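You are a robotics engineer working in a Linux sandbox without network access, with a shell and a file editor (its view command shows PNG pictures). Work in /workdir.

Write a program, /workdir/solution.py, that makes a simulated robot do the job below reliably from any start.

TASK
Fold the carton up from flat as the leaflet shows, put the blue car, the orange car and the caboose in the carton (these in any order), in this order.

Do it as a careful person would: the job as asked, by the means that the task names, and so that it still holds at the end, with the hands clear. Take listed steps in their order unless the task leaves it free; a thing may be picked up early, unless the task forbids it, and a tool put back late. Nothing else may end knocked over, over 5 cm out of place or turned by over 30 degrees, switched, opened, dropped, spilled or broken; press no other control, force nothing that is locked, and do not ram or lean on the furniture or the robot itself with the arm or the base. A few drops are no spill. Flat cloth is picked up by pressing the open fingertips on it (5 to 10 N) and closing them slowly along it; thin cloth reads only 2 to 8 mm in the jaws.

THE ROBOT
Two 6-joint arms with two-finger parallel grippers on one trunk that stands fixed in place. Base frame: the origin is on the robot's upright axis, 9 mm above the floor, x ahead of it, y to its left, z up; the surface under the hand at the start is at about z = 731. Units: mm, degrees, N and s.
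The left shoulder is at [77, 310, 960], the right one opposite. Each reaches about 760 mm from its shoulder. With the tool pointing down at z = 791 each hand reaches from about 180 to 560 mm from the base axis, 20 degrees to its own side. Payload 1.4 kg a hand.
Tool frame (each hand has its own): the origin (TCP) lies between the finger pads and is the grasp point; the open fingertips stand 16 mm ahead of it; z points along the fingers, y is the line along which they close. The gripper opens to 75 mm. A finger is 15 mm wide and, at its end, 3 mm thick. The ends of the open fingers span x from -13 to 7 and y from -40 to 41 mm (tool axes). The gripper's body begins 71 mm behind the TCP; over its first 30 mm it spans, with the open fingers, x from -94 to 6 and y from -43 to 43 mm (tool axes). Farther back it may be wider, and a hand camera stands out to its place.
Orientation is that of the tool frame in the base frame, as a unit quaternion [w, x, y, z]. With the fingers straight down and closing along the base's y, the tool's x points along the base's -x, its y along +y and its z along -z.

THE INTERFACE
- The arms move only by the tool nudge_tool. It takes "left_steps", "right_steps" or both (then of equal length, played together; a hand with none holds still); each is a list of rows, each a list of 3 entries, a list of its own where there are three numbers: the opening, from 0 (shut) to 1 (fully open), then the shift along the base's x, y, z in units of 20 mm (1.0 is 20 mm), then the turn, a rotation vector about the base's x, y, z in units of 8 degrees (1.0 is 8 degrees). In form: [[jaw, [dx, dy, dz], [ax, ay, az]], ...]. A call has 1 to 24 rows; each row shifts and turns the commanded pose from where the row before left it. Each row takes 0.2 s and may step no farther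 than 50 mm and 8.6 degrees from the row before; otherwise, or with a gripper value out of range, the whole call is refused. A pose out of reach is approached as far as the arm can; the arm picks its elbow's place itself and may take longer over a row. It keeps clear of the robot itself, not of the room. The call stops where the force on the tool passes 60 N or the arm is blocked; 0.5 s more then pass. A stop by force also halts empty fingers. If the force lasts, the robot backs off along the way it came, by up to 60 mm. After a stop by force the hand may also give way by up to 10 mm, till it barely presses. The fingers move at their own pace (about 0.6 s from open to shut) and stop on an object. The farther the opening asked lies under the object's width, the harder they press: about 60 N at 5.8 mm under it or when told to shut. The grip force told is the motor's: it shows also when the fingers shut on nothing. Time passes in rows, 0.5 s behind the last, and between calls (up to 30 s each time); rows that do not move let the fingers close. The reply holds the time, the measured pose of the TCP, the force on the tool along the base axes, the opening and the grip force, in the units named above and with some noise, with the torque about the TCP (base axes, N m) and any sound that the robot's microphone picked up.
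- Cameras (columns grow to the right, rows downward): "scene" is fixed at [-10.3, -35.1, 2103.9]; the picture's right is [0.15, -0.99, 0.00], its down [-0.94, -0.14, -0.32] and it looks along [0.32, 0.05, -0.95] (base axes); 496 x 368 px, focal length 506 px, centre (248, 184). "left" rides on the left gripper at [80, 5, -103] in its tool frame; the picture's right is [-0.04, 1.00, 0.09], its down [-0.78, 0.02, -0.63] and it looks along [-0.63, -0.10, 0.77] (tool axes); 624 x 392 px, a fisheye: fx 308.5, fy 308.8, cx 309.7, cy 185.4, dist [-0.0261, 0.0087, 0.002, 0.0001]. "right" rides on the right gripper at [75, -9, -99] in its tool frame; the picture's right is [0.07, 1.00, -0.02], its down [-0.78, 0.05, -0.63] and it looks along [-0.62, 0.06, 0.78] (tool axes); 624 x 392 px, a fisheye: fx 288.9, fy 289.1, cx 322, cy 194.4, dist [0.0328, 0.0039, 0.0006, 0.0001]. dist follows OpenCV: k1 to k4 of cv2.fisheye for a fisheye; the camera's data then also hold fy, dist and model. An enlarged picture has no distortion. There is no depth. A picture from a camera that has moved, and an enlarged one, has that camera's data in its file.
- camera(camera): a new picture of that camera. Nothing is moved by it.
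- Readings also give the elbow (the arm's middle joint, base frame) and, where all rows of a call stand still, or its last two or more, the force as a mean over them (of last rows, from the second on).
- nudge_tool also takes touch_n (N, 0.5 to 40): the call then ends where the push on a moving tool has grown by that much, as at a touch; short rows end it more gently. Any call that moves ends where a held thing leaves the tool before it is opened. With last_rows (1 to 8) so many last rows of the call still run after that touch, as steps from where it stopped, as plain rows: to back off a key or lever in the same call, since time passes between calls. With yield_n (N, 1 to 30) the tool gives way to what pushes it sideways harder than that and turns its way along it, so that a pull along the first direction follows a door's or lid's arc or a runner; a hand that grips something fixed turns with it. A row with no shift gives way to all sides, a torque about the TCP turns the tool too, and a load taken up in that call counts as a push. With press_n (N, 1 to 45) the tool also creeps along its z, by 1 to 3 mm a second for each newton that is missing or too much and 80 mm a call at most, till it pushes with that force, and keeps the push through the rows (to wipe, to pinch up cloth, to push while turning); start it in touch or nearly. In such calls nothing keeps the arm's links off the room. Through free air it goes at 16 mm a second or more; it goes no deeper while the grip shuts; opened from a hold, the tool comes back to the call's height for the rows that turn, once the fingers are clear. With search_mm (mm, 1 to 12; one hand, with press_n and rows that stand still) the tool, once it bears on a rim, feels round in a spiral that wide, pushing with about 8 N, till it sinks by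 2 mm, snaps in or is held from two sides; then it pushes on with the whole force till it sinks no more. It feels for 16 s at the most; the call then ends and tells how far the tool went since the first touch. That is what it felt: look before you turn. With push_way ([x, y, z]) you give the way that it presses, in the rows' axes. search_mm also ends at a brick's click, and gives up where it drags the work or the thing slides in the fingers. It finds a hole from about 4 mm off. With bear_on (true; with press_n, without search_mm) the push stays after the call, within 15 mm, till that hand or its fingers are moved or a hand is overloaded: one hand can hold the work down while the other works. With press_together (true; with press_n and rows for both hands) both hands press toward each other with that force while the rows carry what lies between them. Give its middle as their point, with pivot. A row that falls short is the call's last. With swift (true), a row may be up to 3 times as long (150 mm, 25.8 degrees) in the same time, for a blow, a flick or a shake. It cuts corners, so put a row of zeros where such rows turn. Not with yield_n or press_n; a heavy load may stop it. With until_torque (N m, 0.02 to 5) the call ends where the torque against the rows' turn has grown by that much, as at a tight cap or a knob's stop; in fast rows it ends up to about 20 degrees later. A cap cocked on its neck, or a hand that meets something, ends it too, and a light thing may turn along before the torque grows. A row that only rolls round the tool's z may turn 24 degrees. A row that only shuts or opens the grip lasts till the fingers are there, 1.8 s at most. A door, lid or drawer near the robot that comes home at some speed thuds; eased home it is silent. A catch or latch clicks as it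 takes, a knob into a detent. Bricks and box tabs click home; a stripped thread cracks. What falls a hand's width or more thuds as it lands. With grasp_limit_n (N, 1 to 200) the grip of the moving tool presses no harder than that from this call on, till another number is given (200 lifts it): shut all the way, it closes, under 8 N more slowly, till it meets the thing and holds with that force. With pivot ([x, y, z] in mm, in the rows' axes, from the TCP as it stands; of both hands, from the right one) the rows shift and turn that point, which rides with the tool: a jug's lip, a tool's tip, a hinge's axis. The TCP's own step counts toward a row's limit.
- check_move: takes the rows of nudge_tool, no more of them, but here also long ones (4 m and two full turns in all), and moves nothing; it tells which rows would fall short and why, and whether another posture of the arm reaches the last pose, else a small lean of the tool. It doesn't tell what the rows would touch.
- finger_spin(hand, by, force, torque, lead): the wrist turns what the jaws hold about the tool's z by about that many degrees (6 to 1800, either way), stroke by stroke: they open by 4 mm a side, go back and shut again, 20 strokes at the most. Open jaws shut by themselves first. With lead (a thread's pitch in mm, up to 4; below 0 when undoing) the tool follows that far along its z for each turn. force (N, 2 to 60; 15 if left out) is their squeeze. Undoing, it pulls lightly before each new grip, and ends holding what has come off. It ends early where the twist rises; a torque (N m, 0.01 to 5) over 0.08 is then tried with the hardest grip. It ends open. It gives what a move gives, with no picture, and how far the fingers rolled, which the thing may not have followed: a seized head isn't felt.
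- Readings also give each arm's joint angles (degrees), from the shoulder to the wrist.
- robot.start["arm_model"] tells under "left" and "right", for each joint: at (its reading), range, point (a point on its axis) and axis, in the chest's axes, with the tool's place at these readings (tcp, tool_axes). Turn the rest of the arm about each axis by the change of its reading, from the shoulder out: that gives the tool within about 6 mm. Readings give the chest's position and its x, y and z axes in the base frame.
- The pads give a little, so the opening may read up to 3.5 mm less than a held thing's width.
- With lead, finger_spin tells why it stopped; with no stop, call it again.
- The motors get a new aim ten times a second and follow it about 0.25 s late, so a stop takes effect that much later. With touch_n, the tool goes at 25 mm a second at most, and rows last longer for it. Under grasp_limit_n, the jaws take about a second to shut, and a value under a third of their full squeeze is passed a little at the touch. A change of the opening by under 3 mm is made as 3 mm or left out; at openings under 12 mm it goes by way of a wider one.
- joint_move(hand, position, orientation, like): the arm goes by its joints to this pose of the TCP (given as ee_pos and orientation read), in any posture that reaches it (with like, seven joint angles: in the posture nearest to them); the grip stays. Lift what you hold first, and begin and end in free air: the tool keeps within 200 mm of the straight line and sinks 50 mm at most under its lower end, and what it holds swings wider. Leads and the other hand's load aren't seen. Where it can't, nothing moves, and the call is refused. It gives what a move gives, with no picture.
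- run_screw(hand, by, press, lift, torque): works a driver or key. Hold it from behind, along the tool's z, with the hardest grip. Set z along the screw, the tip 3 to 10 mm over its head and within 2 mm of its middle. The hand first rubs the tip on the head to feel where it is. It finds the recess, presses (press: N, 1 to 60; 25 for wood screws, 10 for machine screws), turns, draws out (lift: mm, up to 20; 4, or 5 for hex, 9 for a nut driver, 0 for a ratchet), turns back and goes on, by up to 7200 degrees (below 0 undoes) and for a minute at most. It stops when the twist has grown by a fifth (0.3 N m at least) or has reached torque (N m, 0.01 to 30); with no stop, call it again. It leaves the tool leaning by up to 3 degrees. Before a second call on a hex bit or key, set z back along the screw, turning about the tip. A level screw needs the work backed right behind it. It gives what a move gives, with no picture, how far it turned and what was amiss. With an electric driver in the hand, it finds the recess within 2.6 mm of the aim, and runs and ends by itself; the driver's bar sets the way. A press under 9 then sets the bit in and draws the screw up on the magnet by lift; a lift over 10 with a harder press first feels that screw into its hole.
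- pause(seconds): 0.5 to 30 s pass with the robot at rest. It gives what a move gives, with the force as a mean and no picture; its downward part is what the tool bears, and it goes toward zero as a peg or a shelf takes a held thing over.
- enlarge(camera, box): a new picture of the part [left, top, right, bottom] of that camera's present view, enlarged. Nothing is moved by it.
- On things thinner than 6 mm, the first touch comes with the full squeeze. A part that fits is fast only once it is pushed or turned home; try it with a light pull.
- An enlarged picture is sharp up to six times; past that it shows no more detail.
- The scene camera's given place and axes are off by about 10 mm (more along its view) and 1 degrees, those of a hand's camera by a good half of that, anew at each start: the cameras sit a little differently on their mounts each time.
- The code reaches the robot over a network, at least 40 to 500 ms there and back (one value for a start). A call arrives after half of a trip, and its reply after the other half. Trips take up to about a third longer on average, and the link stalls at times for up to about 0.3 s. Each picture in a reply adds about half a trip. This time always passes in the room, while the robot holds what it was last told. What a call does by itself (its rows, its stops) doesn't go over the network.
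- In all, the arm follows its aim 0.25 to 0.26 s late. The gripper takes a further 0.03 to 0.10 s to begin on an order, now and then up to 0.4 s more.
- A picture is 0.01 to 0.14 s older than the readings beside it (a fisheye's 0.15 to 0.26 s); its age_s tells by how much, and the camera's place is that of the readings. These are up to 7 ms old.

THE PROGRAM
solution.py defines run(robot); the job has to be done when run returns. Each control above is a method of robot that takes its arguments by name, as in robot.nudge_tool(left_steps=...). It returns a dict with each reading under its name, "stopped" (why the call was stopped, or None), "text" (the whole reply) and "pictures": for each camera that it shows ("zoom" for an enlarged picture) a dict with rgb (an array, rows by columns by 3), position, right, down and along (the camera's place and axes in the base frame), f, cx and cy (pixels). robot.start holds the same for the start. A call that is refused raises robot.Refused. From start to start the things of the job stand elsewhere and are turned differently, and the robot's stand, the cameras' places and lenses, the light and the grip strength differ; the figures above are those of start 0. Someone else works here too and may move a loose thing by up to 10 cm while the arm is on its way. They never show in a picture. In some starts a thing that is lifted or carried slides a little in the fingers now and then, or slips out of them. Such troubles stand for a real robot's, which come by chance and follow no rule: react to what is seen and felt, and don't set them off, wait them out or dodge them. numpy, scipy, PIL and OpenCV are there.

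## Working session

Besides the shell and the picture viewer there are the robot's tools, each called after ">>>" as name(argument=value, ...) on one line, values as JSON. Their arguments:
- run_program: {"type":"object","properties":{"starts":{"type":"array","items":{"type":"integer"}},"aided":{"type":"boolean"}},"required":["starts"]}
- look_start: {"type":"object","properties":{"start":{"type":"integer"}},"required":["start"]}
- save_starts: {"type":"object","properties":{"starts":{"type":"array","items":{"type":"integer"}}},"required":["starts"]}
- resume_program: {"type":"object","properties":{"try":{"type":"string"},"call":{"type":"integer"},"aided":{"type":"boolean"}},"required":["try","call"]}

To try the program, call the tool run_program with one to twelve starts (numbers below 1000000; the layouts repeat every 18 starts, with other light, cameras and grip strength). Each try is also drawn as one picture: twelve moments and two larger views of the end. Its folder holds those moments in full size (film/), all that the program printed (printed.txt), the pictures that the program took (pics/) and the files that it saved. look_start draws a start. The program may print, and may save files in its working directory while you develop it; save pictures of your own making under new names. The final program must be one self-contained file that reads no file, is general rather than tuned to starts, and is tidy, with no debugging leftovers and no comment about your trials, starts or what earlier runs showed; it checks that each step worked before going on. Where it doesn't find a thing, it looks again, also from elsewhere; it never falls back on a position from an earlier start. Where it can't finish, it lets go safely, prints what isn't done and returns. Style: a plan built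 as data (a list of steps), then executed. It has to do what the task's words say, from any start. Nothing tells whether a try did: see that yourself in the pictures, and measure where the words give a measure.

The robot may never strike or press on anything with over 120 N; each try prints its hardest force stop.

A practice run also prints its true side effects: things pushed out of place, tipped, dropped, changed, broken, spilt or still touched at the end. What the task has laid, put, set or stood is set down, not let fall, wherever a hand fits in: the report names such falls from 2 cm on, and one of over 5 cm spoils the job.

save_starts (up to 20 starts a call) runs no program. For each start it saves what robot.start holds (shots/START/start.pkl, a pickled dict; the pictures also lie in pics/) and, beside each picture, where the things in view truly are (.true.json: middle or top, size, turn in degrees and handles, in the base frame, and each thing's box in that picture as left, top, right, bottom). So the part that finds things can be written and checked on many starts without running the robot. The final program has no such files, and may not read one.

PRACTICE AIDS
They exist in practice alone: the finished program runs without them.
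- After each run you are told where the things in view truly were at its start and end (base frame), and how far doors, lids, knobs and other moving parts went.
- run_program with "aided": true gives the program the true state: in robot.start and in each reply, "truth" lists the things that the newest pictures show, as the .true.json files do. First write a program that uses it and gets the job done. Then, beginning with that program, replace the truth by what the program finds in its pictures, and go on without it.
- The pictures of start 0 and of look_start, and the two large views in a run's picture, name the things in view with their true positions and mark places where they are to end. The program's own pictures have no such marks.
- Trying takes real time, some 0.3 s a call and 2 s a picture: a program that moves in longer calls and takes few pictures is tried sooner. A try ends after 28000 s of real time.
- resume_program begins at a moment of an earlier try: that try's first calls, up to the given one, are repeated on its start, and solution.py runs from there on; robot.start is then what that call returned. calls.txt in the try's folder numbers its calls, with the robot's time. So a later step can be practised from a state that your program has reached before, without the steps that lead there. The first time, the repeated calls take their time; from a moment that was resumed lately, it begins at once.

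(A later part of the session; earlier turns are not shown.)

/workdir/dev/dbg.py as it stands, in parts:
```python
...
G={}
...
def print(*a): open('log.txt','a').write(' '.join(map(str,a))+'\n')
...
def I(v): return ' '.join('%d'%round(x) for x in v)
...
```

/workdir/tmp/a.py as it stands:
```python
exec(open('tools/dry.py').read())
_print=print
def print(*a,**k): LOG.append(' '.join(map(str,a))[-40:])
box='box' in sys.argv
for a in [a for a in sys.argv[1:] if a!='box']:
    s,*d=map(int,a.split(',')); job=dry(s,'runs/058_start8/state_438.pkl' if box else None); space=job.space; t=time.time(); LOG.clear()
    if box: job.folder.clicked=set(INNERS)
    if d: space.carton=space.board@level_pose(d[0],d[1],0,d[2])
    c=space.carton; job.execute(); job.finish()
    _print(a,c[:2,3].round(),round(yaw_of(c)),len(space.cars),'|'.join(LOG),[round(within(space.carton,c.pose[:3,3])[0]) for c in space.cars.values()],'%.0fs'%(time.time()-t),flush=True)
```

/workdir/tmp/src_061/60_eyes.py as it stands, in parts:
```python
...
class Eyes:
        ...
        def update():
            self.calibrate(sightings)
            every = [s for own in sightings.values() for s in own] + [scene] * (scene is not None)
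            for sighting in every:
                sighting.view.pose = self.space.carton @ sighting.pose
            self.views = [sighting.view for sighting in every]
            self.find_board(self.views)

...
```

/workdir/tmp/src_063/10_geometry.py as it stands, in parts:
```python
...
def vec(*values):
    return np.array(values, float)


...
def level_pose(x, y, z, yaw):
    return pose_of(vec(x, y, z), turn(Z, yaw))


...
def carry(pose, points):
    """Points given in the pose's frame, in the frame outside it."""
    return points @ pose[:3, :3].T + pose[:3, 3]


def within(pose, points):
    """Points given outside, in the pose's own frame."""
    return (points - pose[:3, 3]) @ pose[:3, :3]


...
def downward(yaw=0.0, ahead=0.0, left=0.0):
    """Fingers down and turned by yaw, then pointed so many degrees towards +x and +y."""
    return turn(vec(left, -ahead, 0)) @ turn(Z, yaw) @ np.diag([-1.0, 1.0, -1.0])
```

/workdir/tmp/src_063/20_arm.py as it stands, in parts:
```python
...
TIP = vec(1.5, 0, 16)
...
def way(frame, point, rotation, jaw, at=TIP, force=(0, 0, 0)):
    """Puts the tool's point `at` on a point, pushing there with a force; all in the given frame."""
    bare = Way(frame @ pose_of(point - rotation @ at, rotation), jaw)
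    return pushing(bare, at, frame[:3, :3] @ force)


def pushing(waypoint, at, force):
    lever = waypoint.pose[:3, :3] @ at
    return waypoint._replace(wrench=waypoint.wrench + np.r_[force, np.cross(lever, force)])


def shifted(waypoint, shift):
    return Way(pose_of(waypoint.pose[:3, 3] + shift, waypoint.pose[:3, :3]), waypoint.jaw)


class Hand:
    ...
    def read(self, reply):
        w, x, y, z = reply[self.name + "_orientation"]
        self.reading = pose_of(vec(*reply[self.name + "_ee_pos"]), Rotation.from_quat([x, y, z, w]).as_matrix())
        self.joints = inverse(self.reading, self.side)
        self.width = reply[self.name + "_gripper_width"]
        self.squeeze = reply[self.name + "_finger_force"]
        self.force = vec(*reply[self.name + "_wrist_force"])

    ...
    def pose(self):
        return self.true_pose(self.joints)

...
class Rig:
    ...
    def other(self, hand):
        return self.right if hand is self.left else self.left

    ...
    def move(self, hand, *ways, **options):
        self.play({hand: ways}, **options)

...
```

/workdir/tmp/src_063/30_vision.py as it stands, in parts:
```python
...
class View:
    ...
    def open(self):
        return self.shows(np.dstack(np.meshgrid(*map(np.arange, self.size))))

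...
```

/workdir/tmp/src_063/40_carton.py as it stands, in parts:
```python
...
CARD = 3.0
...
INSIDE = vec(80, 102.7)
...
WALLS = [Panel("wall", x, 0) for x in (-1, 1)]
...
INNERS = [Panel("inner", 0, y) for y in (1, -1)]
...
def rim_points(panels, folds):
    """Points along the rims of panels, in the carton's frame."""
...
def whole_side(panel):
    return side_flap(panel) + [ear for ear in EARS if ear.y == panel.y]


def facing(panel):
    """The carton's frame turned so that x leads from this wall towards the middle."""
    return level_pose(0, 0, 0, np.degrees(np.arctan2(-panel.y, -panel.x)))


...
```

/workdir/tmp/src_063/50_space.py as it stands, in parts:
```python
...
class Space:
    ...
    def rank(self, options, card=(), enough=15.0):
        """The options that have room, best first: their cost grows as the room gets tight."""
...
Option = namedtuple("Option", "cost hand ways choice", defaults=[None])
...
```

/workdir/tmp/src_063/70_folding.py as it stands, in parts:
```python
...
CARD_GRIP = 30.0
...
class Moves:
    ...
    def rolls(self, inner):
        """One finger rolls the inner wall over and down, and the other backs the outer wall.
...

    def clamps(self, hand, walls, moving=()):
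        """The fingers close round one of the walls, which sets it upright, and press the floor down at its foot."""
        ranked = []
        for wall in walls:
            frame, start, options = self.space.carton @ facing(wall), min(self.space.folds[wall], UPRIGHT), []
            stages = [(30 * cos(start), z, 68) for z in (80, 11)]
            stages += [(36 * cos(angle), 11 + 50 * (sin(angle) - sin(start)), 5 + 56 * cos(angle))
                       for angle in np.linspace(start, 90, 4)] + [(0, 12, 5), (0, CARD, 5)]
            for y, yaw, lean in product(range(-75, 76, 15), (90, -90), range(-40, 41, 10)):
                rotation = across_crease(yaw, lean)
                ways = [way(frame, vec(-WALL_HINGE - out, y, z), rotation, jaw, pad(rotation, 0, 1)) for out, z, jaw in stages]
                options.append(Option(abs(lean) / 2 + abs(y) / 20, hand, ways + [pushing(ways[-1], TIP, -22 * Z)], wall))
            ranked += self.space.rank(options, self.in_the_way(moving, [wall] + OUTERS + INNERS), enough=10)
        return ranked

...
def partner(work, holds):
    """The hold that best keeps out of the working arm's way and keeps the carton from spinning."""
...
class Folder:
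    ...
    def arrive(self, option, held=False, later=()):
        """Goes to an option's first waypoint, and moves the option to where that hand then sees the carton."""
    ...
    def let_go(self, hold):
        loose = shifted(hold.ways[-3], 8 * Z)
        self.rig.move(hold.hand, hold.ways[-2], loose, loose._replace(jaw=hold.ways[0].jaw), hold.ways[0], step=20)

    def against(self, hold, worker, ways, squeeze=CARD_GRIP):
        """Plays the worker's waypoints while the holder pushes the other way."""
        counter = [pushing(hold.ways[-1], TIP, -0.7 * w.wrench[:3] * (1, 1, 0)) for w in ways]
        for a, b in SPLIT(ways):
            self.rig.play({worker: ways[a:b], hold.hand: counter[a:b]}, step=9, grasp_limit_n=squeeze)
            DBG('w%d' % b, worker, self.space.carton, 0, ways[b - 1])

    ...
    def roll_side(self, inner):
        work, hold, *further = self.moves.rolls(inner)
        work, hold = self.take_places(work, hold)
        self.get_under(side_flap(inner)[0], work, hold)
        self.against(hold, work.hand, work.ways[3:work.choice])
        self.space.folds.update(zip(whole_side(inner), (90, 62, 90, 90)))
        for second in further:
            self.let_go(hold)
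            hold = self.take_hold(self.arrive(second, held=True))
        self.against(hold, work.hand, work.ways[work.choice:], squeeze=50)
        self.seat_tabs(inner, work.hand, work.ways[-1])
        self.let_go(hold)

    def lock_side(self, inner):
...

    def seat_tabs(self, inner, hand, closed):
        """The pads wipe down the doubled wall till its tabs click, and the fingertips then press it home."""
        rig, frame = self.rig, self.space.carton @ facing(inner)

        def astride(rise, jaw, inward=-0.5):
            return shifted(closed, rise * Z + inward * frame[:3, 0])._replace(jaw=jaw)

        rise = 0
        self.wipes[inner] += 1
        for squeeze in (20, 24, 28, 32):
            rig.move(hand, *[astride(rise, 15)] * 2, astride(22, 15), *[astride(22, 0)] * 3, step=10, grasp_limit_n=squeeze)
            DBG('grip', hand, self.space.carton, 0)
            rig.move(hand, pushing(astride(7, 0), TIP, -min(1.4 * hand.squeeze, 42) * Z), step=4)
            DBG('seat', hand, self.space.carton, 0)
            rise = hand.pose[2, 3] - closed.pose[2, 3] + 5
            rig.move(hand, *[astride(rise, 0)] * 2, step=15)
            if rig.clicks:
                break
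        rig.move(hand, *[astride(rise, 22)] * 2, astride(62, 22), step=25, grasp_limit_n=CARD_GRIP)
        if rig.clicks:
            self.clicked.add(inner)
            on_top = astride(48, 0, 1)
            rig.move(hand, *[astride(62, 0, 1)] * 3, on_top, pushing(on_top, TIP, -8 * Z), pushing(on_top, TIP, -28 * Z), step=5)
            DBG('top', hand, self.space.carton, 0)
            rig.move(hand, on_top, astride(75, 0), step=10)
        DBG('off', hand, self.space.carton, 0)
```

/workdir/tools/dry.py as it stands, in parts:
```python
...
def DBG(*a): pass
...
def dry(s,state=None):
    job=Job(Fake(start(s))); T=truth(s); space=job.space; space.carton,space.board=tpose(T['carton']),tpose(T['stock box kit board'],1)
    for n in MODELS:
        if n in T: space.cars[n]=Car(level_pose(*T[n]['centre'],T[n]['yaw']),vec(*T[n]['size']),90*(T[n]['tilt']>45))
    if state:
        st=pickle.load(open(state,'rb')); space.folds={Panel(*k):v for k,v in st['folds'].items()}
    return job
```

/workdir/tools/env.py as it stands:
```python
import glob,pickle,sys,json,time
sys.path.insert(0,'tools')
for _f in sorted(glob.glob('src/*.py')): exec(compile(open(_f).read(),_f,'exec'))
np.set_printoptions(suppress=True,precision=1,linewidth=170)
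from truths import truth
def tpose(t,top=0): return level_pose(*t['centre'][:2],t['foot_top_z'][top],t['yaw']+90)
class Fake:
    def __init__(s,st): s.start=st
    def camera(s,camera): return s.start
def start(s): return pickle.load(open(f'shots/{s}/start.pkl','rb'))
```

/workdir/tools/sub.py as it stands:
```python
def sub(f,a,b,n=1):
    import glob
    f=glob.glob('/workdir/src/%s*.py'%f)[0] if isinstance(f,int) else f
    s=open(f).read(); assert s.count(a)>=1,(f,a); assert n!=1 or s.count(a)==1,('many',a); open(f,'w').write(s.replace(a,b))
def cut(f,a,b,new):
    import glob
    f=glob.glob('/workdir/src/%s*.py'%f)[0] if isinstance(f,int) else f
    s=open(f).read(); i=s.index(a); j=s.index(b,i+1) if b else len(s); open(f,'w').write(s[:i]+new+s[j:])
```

```bash
cd /workdir && awk '$1>=419 && $1<=513 || /^== inner/' runs/063_start13/log.txt | cut -c1-170 | head -60; echo; awk '$1>=350 && $1<=391' runs/063_start0/log.txt | cut -c1-170;  awk '$1>=638 && $1<=678' runs/063_start10/log.txt | cut -c1-170; ls runs/063_start13 | grep view | tr '\n' ' ' | sed 's/view_//g;s/.pkl//g' | cut -c1-500
```

```text
419 follow bl[-1 0 -1 y0 r0 L+0] 0.32 of 123 0 5 0
419 t800 r944 c173 LOOK 72 59 79 81 80 84 35 24 35 41 err 0 0 0 0 0 0 1 1 0 0 | -1 0 0
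== inner 0 -1 15 sb0
423 hover l sh0.89 [-1.2  1.2  0.5] [0.2 0.1 0.1]
426 hold l [ 5.2  0.7 -1.2] w12 g27 F [-3  0 24] H-3 fw=88 low=22 rfe=79
430 hover r sh0.22 [-0.9 -1.9  0.4] [0.3 0.1 0.2]
431 hoist l [-76.7  74.5   0.7] w10 g23 F [-1  0 27] H0 lfe=80 low=21 rfe=80 row=21
432 under r [ 3.6 -2.6  1.1] w15 g0 F [-6 -7  4] H26 low=23 rfe=81 riw=5 row=26 rwt=63
432 down l [-76.5  74.5   0.8] w10 g24 F [-2 -1 26] H4 
433 w9 r [3.3 6.5 3.2] w62 g0 F [3 6 0] H26 fw=89 low=19 rbe=107 rfe=89 riw=6 row=83 rwt=64
438 hover l sh0.84 [0.8 1.3 0.8] [-0.1 -0.3  0.2]
441 hold l [-6.8  0.8 -4.2] w16 g27 F [ 6  0 21] H0 bw=89 fw=80 lbe=80 low=17 rbe=89 rfe=88 rwt=63
443 w29 r [8.9 5.6 5.9] w15 g48 F [-3 -1  4] H20 bw=90 fw=85 lbe=82 low=16 rbe=90 rfe=90 riw=97 row=90 rwt=74
444 grip r [   3.  -101.4   32.2] w10 g17 F [  1   1 -11] H23 riw=109 rwt=69 c=(404, 162, 756, -92)
445 seat r [  -4.  -105.1   19. ] w10 g16 F [ 0  1 20] H20 low=17 c=(402, 163, 752, -93)
447 grip r [   0.1 -101.7   33.8] w10 g26 F [ 8 10 -9] H22 bw=89 low=19 c=(401, 163, 756, -93)
448 seat r [  -8.2 -109.9   13.9] w9 g23 F [ 2  3 28] H21 lbe=83 low=20 riw=110 rwt=70 c=(400, 163, 752, -93)
450 grip r [   1.2 -103.3   37.6] w9 g33 F [6 9 0] H21 low=21 riw=111 rwt=69 c=(400, 163, 753, -93)
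451 seat r [  -5.9 -110.8   21.4] w9 g32 F [-1  4 47] H20 rwt=70 c=(400, 163, 752, -93)
453 grip r [   2.2 -103.7   37. ] w9 g33 F [ 2  4 -3] H21 low=22 rwt=69
454 seat r [  -5.3 -111.2   21. ] w9 g33 F [-12  -8  46] H21 riw=110 rwt=70
456 off r [   5.1 -101.8   75. ] w22 g0 F [ 1  1 -3] H21 rbe=88 rfe=82 riw=61 row=56 rwt=49
464 t909 r1126 c186 LOOK 80 79 80 81 81 85 54 23 35 108 err 0 -1 0 0 14 0 3 2 -1 -4 | 0 -1 0
== inner 0 1 0 sb0
468 hover r sh0.94 [ 1.5  0.2 -0.1] [-0.4 -0.3 -0.1]
472 hold r [ 2.  -3.4 -1.5] w7 g1 F [ 3  5 13] H2 bw=73 fw=83 rbe=81 rfe=80 row=45 rwt=47 c=(402, 163, 752, -93)
476 hover l sh0.86 [ 0.4 -3.1 -3.1] [-0.2  0.3 -0.1]
478 hoist r [-81.1 -78.2   1.4] w7 g1 F [ 2  3 13] H-2 
479 under l [ 0.2  3.  -1.4] w13 g0 F [ 7  3 -3] H13 liw=2 low=37 lwt=43
479 down r [-81.  -78.2   1.4] w6 g0 F [ 2  4 13] H-3 
480 w9 l [ 4.  -4.1  3. ] w62 g0 F [0 0 6] H12 fw=82 lbe=92 lfe=88 liw=6 low=81 lwt=59 c=(403, 163, 752, -93)
485 hover r sh0.42 [ 0.1  0.4 -1.7] [-0.1  0.1 -0. ]
490 hold r [-6.7 -8.5 -9.7] w11 g26 F [ 3 -1 24] H4 bw=87 fw=77 lbe=89 lfe=87 lwt=60 row=29
492 w29 l [ 2.4 -4.8 -0.2] w10 g25 F [-2 -1 -1] H25 bw=89 fw=84 lbe=90 lfe=90 liw=109 low=90 lwt=69 rbe=82 row=24
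493 grip l [  2.7 108.8  37.8] w9 g30 F [-1 -1  0] H25 liw=111 rbe=83 row=26
494 seat l [ -1.2 109.2  27.9] w9 g29 F [ 1 -2 45] H24 liw=110 lwt=70
496 grip l [  2.5 108.8  37.9] w9 g35 F [-10   0  -1] H25 lwt=69 row=27 c=(403, 163, 753, -93)
497 seat l [ -1.5 109.   27.7] w8 g34 F [ 3  0 48] H23 liw=111 rbe=84 row=28 c=(403, 163, 752, -93)
499 grip l [  2.5 109.1  38.4] w8 g35 F [-7 -1 -2] H24 c=(403, 163, 753, -93)
500 seat l [ -0.7 109.5  28. ] w8 g34 F [-6  0 45] H23 liw=110 lwt=70 row=29 c=(404, 164, 752, -93)
502 grip l [  3.3 109.5  37.9] w9 g30 F [-6  0 -2] H25 liw=111 lwt=69 c=(404, 164, 753, -93)
503 seat l [ -1.  109.5  27.6] w9 g30 F [ 5 -1 48] H22 liw=110 lwt=70 c=(404, 164, 752, -93)
505 off l [  5.6 111.1  77.8] w22 g0 F [ 0  0 -3] H25 lbe=87 lfe=83 liw=62 low=52 lwt=46 row=30
513 match 2 sh0.83
513 t1013 r1326 c228 LOOK 77 76 82 84 78 84 32 51 107 107 err 0 1 13 0 -1 0 -2 3 -2 4 | -1 2 -1
== inner 0 1 0 sb1
== inner 0 -1 15 sb1
== inner 0 1 0 sb2
== inner 0 -1 15 sb2

350 follow or[-6 9 -2 y5 r0 L+0] 0.09 of 76 -4 13 0
350 t683 r870 c170 LOOK 72 58 80 78 79 78 24 34 39 37 err 0 -1 0 0 0 0 2 3 -3 -1 | 1 -1 0
354 hover r sh0.83 [ 0.8 -2.4  0.3] [-0.2 -0.2  0.1]
357 hold r [ 1.4 -1.2 -1.6] w7 g15 F [-2 -1 18] H0 fw=88 lfe=78 low=19 row=21
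361 hover l sh0.57 [ 2.8 -4.8  0.2] [-0.2  0.1 -0. ]
363 hoist r [-81.9 -58.8   0.7] w6 g9 F [-2 -1 19] H0 low=20
364 under l [-0.   2.   0.8] w13 g0 F [1 2 2] H19 fw=86 lfe=80 liw=3 low=31 lwt=55 rfe=80 row=24
364 down r [-82.1 -58.9   0.7] w7 g12 F [-3  0 19] H2 
365 w9 l [ 2.1 -3.8  1.5] w62 g0 F [2 0 5] H19 fw=88 lbe=102 lfe=89 liw=5 low=80 lwt=64 row=23
370 hover r sh0.81 [ 2.9 -0.1  0.4] [ 0.3 -0.1 -0.1]
375 hold r [-1.5 -3.6 -5.1] w6 g2 F [-1 -2 17] H3 bw=88 fw=78 lbe=89 lfe=87 liw=6 low=79 lwt=65 row=21 c=(409, 6, 741, -95)
377 w29 l [ 0.9 -2.6 -0.5] w9 g32 F [ 8 -3  0] H23 bw=87 fw=84 lbe=90 lfe=90 liw=110 low=90 lwt=70 c=(409, 6, 741, -94)
378 grip l [  1.6 107.3  35.6] w9 g31 F [ 3 -3  0] H23 row=22 c=(409, 6, 741, -95)
379 seat l [ -2.1 109.2  22.5] w9 g33 F [ 5 -2 42] H22 liw=100 lwt=80
382 top l [  1.  108.9  58.9] w0 g0 F [-3  1 20] H21 bw=88 liw=98 lwt=82
383 off l [  2.6 108.   86.4] w0 g0 F [ 2 -1 -4] H23 
391 follow or[7 -2 -2 y-5 r0 L+0] 0.18 of 232 9 2 0
391 t771 r997 c179 LOOK 87 88 90 90 80 78 22 90 179 37 err -6 1 0 0 -1 -1 2 0 0 -2 | 4 -1 0
638 follow ca[4 -1 -2 y-3 r0 L-8] 0.22 of 76 3 -1 0
638 t894 r1064 c190 LOOK 75 59 81 78 79 81 32 32 32 46 err 0 -1 0 0 0 0 3 -1 3 -3 | -2 0 1
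642 hover r sh0.88 [-2.6  0.8  0.1] [0.5 0.2 0.2]
645 hold r [ 1.1 -3.4 -4.2] w7 g13 F [-3 -1 26] H-3 fw=91 lfe=87 rfe=87 row=31 c=(395, 151, 746, -89)
649 hover l sh0.83 [-1.9 -2.1 -0.4] [-0.3 -0.4 -0.1]
650 hoist r [-77.4 -80.3  -1.2] w7 g12 F [-3 -1 26] H1 
651 under l [-2.4  4.5 -2.3] w15 g0 F [5 4 0] H26 lfe=88 liw=3 low=36 lwt=45
651 down r [-77.4 -80.4  -1.2] w7 g12 F [-2 -1 26] H-0 
652 w9 l [ 2.  -4.6  1.6] w62 g1 F [-3  0  5] H27 lbe=105 lfe=90 liw=6 low=86 lwt=57 c=(396, 151, 746, -90)
657 hover r sh0.71 [-2.4 -0.6  3.3] [ 0.4  0.2 -0. ]
662 hold r [-9.4 -7.  -8.2] w7 g5 F [ 3  0 23] H4 bw=89 fw=79 lbe=89 lfe=89 low=85 lwt=58 rbe=84 rfe=79 row=30 c=(395, 152, 746, -90)
664 w29 l [ 0.5 -1.3 -3.6] w9 g32 F [ 0 -1 -1] H22 bw=88 fw=85 lbe=90 lfe=90 liw=101 low=90 lwt=79 rbe=83
665 grip l [  3.4 110.3  33.6] w9 g32 F [-7  0  1] H23 fw=87 liw=100 lwt=80 rfe=80
666 seat l [  0.2 110.   23. ] w9 g34 F [ 4 -1 44] H23 liw=88 lwt=93 rfe=81
669 top l [  3.9 109.4  59.6] w0 g17 F [ 1  0 23] H22 liw=86
670 off l [  6.4 110.6  86.4] w0 g17 F [ 1 -1 -4] H23 
678 match 2 sh0.88
678 follow or[1 4 -1 y-1 r0 L+0] 0.33 of 120 4 -8 0
678 t982 r1202 c216 LOOK 87 88 90 90 81 83 30 90 179 46 err 0 -7 0 0 0 1 2 0 0 0 | -5 3 0
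052 056 060 064 068 072 076 080 084 088 092 096 100 104 108 112 116 127 129 133 145 147 151 160 169 171 177 186 188 194 206 208 214 226 228 232 239 249 251 255 263 274 276 280 287 297 299 303 311 323 325 329 337 347 349 353 361 374 376 382 391 393 397 404 417 419 423 430 438 462 464 468 476 485 511 513 517 524 533 559 561 566 568 572 580 590 616 618 623 625 629 638 647 671 673 
```

```bash
cd /workdir && export OMP_NUM_THREADS=1 && python3 - <<'E'
exec(open('tools/sub.py').read())
sub(70,'''    def clamps(self''','''    def chock(self, inner, worker, closed):
        """The other hand's shut fingertips stand on the floor against the inner wall, so that the worker can let go of it."""
        frame, hand, options = self.space.carton @ facing(inner), self.rig.other(worker), []
        corners = vec(*product((-5.5, 5.5), (-3, 3), [0]))
        for y, yaw, lean, aside in product(range(-60, 61, 20), range(0, 360, 30), (20, 30, 40, 50), (-24, -12, 0, 12, 24)):
            rotation = downward(yaw, -lean, aside)
            foot = way(frame, vec(-INSIDE[1], y, CARD) - (corners @ rotation.T).min(0) * (1, 0, 1), rotation, 0)
            near = shifted(foot, 22 * frame[:3, 0] + 9 * Z)
            ways = [pushing(shifted(foot, rise * Z), TIP, -shove * frame[:3, 0] - press * Z)
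                    for rise, shove, press in ((9, 6, 0), (0, 6, 3), (0, 4, 22))]
            options.append(Option(np.hypot(lean, aside) / 4, hand, [shifted(near, 70 * Z + 15 * frame[:3, 0]), near, *ways]))
        square = {**self.space.folds, **dict.fromkeys(WALLS, 85)}
        card = carry(self.space.carton, rim_points(WALLS + whole_side(inner._replace(y=-inner.y)), square))
        seating = Option(0, worker, [shifted(closed, rise * Z)._replace(jaw=22) for rise in (28, 45, 62)])
        return partner(seating, self.space.rank(options, card, enough=10))

    def clamps(self''')
sub(70,'''        self.seat_tabs(inner, work.hand, work.ways[-1])
        self.let_go(hold)
''','''        self.seat_tabs(inner, work.hand, work.ways[-1], hold)
''')
cut(70,'    def seat_tabs',None,'''    def seat_tabs(self, inner, hand, closed, hold=None):
        """The pads wipe down the doubled wall so that its tabs click, and the fingertips then press it home.

        If the wipe isn't enough, the other hand keeps the inner wall from springing open meanwhile.
        """
        rig, frame = self.rig, self.space.carton @ facing(inner)

        def astride(rise, jaw, inward=-0.5):
            return shifted(closed, rise * Z + inward * frame[:3, 0])._replace(jaw=jaw)

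        self.wipes[inner] += 1
        rig.move(hand, *[astride(0, 14)] * 2, *[astride(30, 14)] * 2, *[astride(30, 0)] * 3, step=10, grasp_limit_n=24)
        DBG('grip', hand, self.space.carton, 0)
        rig.move(hand, pushing(astride(18, 0), TIP, -min(1.4 * hand.squeeze, 42) * Z), step=4)
        DBG('seat', hand, self.space.carton, 0)
        gripping = astride(hand.pose[2, 3] - closed.pose[2, 3] + 4, 0)
        rig.move(hand, gripping, gripping, step=15)
        if hold:
            self.let_go(hold)
        chock = not rig.clicks and self.moves.chock(inner, hand, closed)
        if chock:
            self.space.folds.update(zip(WALLS + whole_side(inner), (85, 85, 90, 180, 90, 90)))
            chock = self.arrive(chock, held=True)
            G['split'] = 1
            self.against(Option(0, hand, [pushing(gripping, TIP, -14 * Z)]), chock.hand, chock.ways)
            G['split'] = 99
        rig.move(hand, gripping, *[gripping._replace(jaw=22)] * 2, astride(62, 22), step=25, grasp_limit_n=CARD_GRIP)
        DBG('free', hand, self.space.carton, 0)
        if rig.clicks or chock:
            on_top = astride(48, 0, 1.5)
            rig.move(hand, *[astride(62, 0, 1.5)] * 3, on_top, *[pushing(on_top, TIP, -force * Z) for force in (8, 30)], step=5)
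            DBG('top', hand, self.space.carton, 0)
            if not rig.clicks:
                rig.move(hand, pushing(on_top, TIP, -48 * Z), step=3)
                DBG('top', hand, self.space.carton, 0)
            rig.move(hand, on_top, astride(75, 0), step=10)
        if chock:
            rig.move(chock.hand, *chock.ways[1::-1], step=15)
        DBG('off', hand, self.space.carton, 0)
        if rig.clicks:
            self.clicked.add(inner)


''')
open('tmp/j.py','w').write('''exec(open('tools/dry.py').read())
job=dry(0,'runs/063_start13/state_419.pkl'); sp=job.space; m=job.folder.moves; sp.cars={}
for x,y,a in ((400,0,0),(400,100,0),(400,163,0),(440,100,0),(440,163,10),(360,163,-15),(400,200,15),(360,60,20)):
    sp.carton=level_pose(x,y,740,a); sp.board=sp.carton; o=[]
    for inner in INNERS:
        try: w=m.rolls(inner)[0]
        except NoRoom: o.append('noroll'); continue
        t=time.time(); c=m.chock(inner,w.hand,w.ways[-1]); F=sp.carton@facing(inner)
        o.append('%s %.0f y%.0f -> %s %.1fs'%(w.hand.name[0],w.cost,within(F,w.ways[-1].pose[:3,3])[1],c and ('%.0f'%c.cost,I(within(F,c.ways[-1].pose[:3,3])),I(100*F[:3,:3].T@c.ways[-1].pose[:3,2])),time.time()-t))
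    print(x,y,a,o,flush=True)
''')
E
python3 tmp/j.py | tr -d "'\""
```

```text
Traceback (most recent call last):
  File "/workdir/tmp/j.py", line 9, in <module>
    o.append('%s %.0f y%.0f -> %s %.1fs'%(w.hand.name[0],w.cost,within(F,w.ways[-1].pose[:3,3])[1],c and ('%.0f'%c.cost,I(within(F,c.ways[-1].pose[:3,3])),I(100*F[:3,:3].T@c.ways[-1].pose[:3,2])),time.time()-t))
                                                                                                                        ^
NameError: name 'I' is not defined
```

```bash
cd /workdir && ls && wc -l src/*.py dev/*.py tools/* && cat build.sh
```

```text
build.sh
dev
pics
runs
shots
solution.py
src
start0
tmp
tools
   112 src/10_geometry.py
   263 src/20_arm.py
   186 src/30_vision.py
   131 src/40_carton.py
   197 src/45_tracking.py
   151 src/47_cars.py
   191 src/50_space.py
   232 src/60_eyes.py
   532 src/70_folding.py
   142 src/75_packing.py
   101 src/80_job.py
    56 dev/c10.py
    64 dev/c7.py
   102 dev/dbg.py
    22 dev/e1.py
     4 dev/e10.py
    24 dev/e11.py
    27 dev/e12.py
    15 dev/e2.py
    27 dev/e3.py
    36 dev/e4.py
    37 dev/e5.py
    31 dev/e6.py
    72 dev/e7.py
    19 dev/e8.py
    25 dev/e9.py
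     6 dev/ff.py
    25 dev/kin.py
    68 dev/lib0.py
     1 dev/state.py
     7 dev/t1.py
    15 dev/t2.py
    36 dev/t3.py
    14 dev/t4.py
     2 tools/brief.sh
    47 tools/calfit.py
    26 tools/dry.py
    10 tools/env.py
    10 tools/lay.py
     7 tools/lay2.py
     6 tools/mkstate.py
    14 tools/mont.py
    18 tools/rect.py
    14 tools/stiff.py
     8 tools/sub.py
    12 tools/truths.py
    54 tools/views.py
  3199 total
#!/bin/bash
cat src/*.py "$@" > solution.py
```

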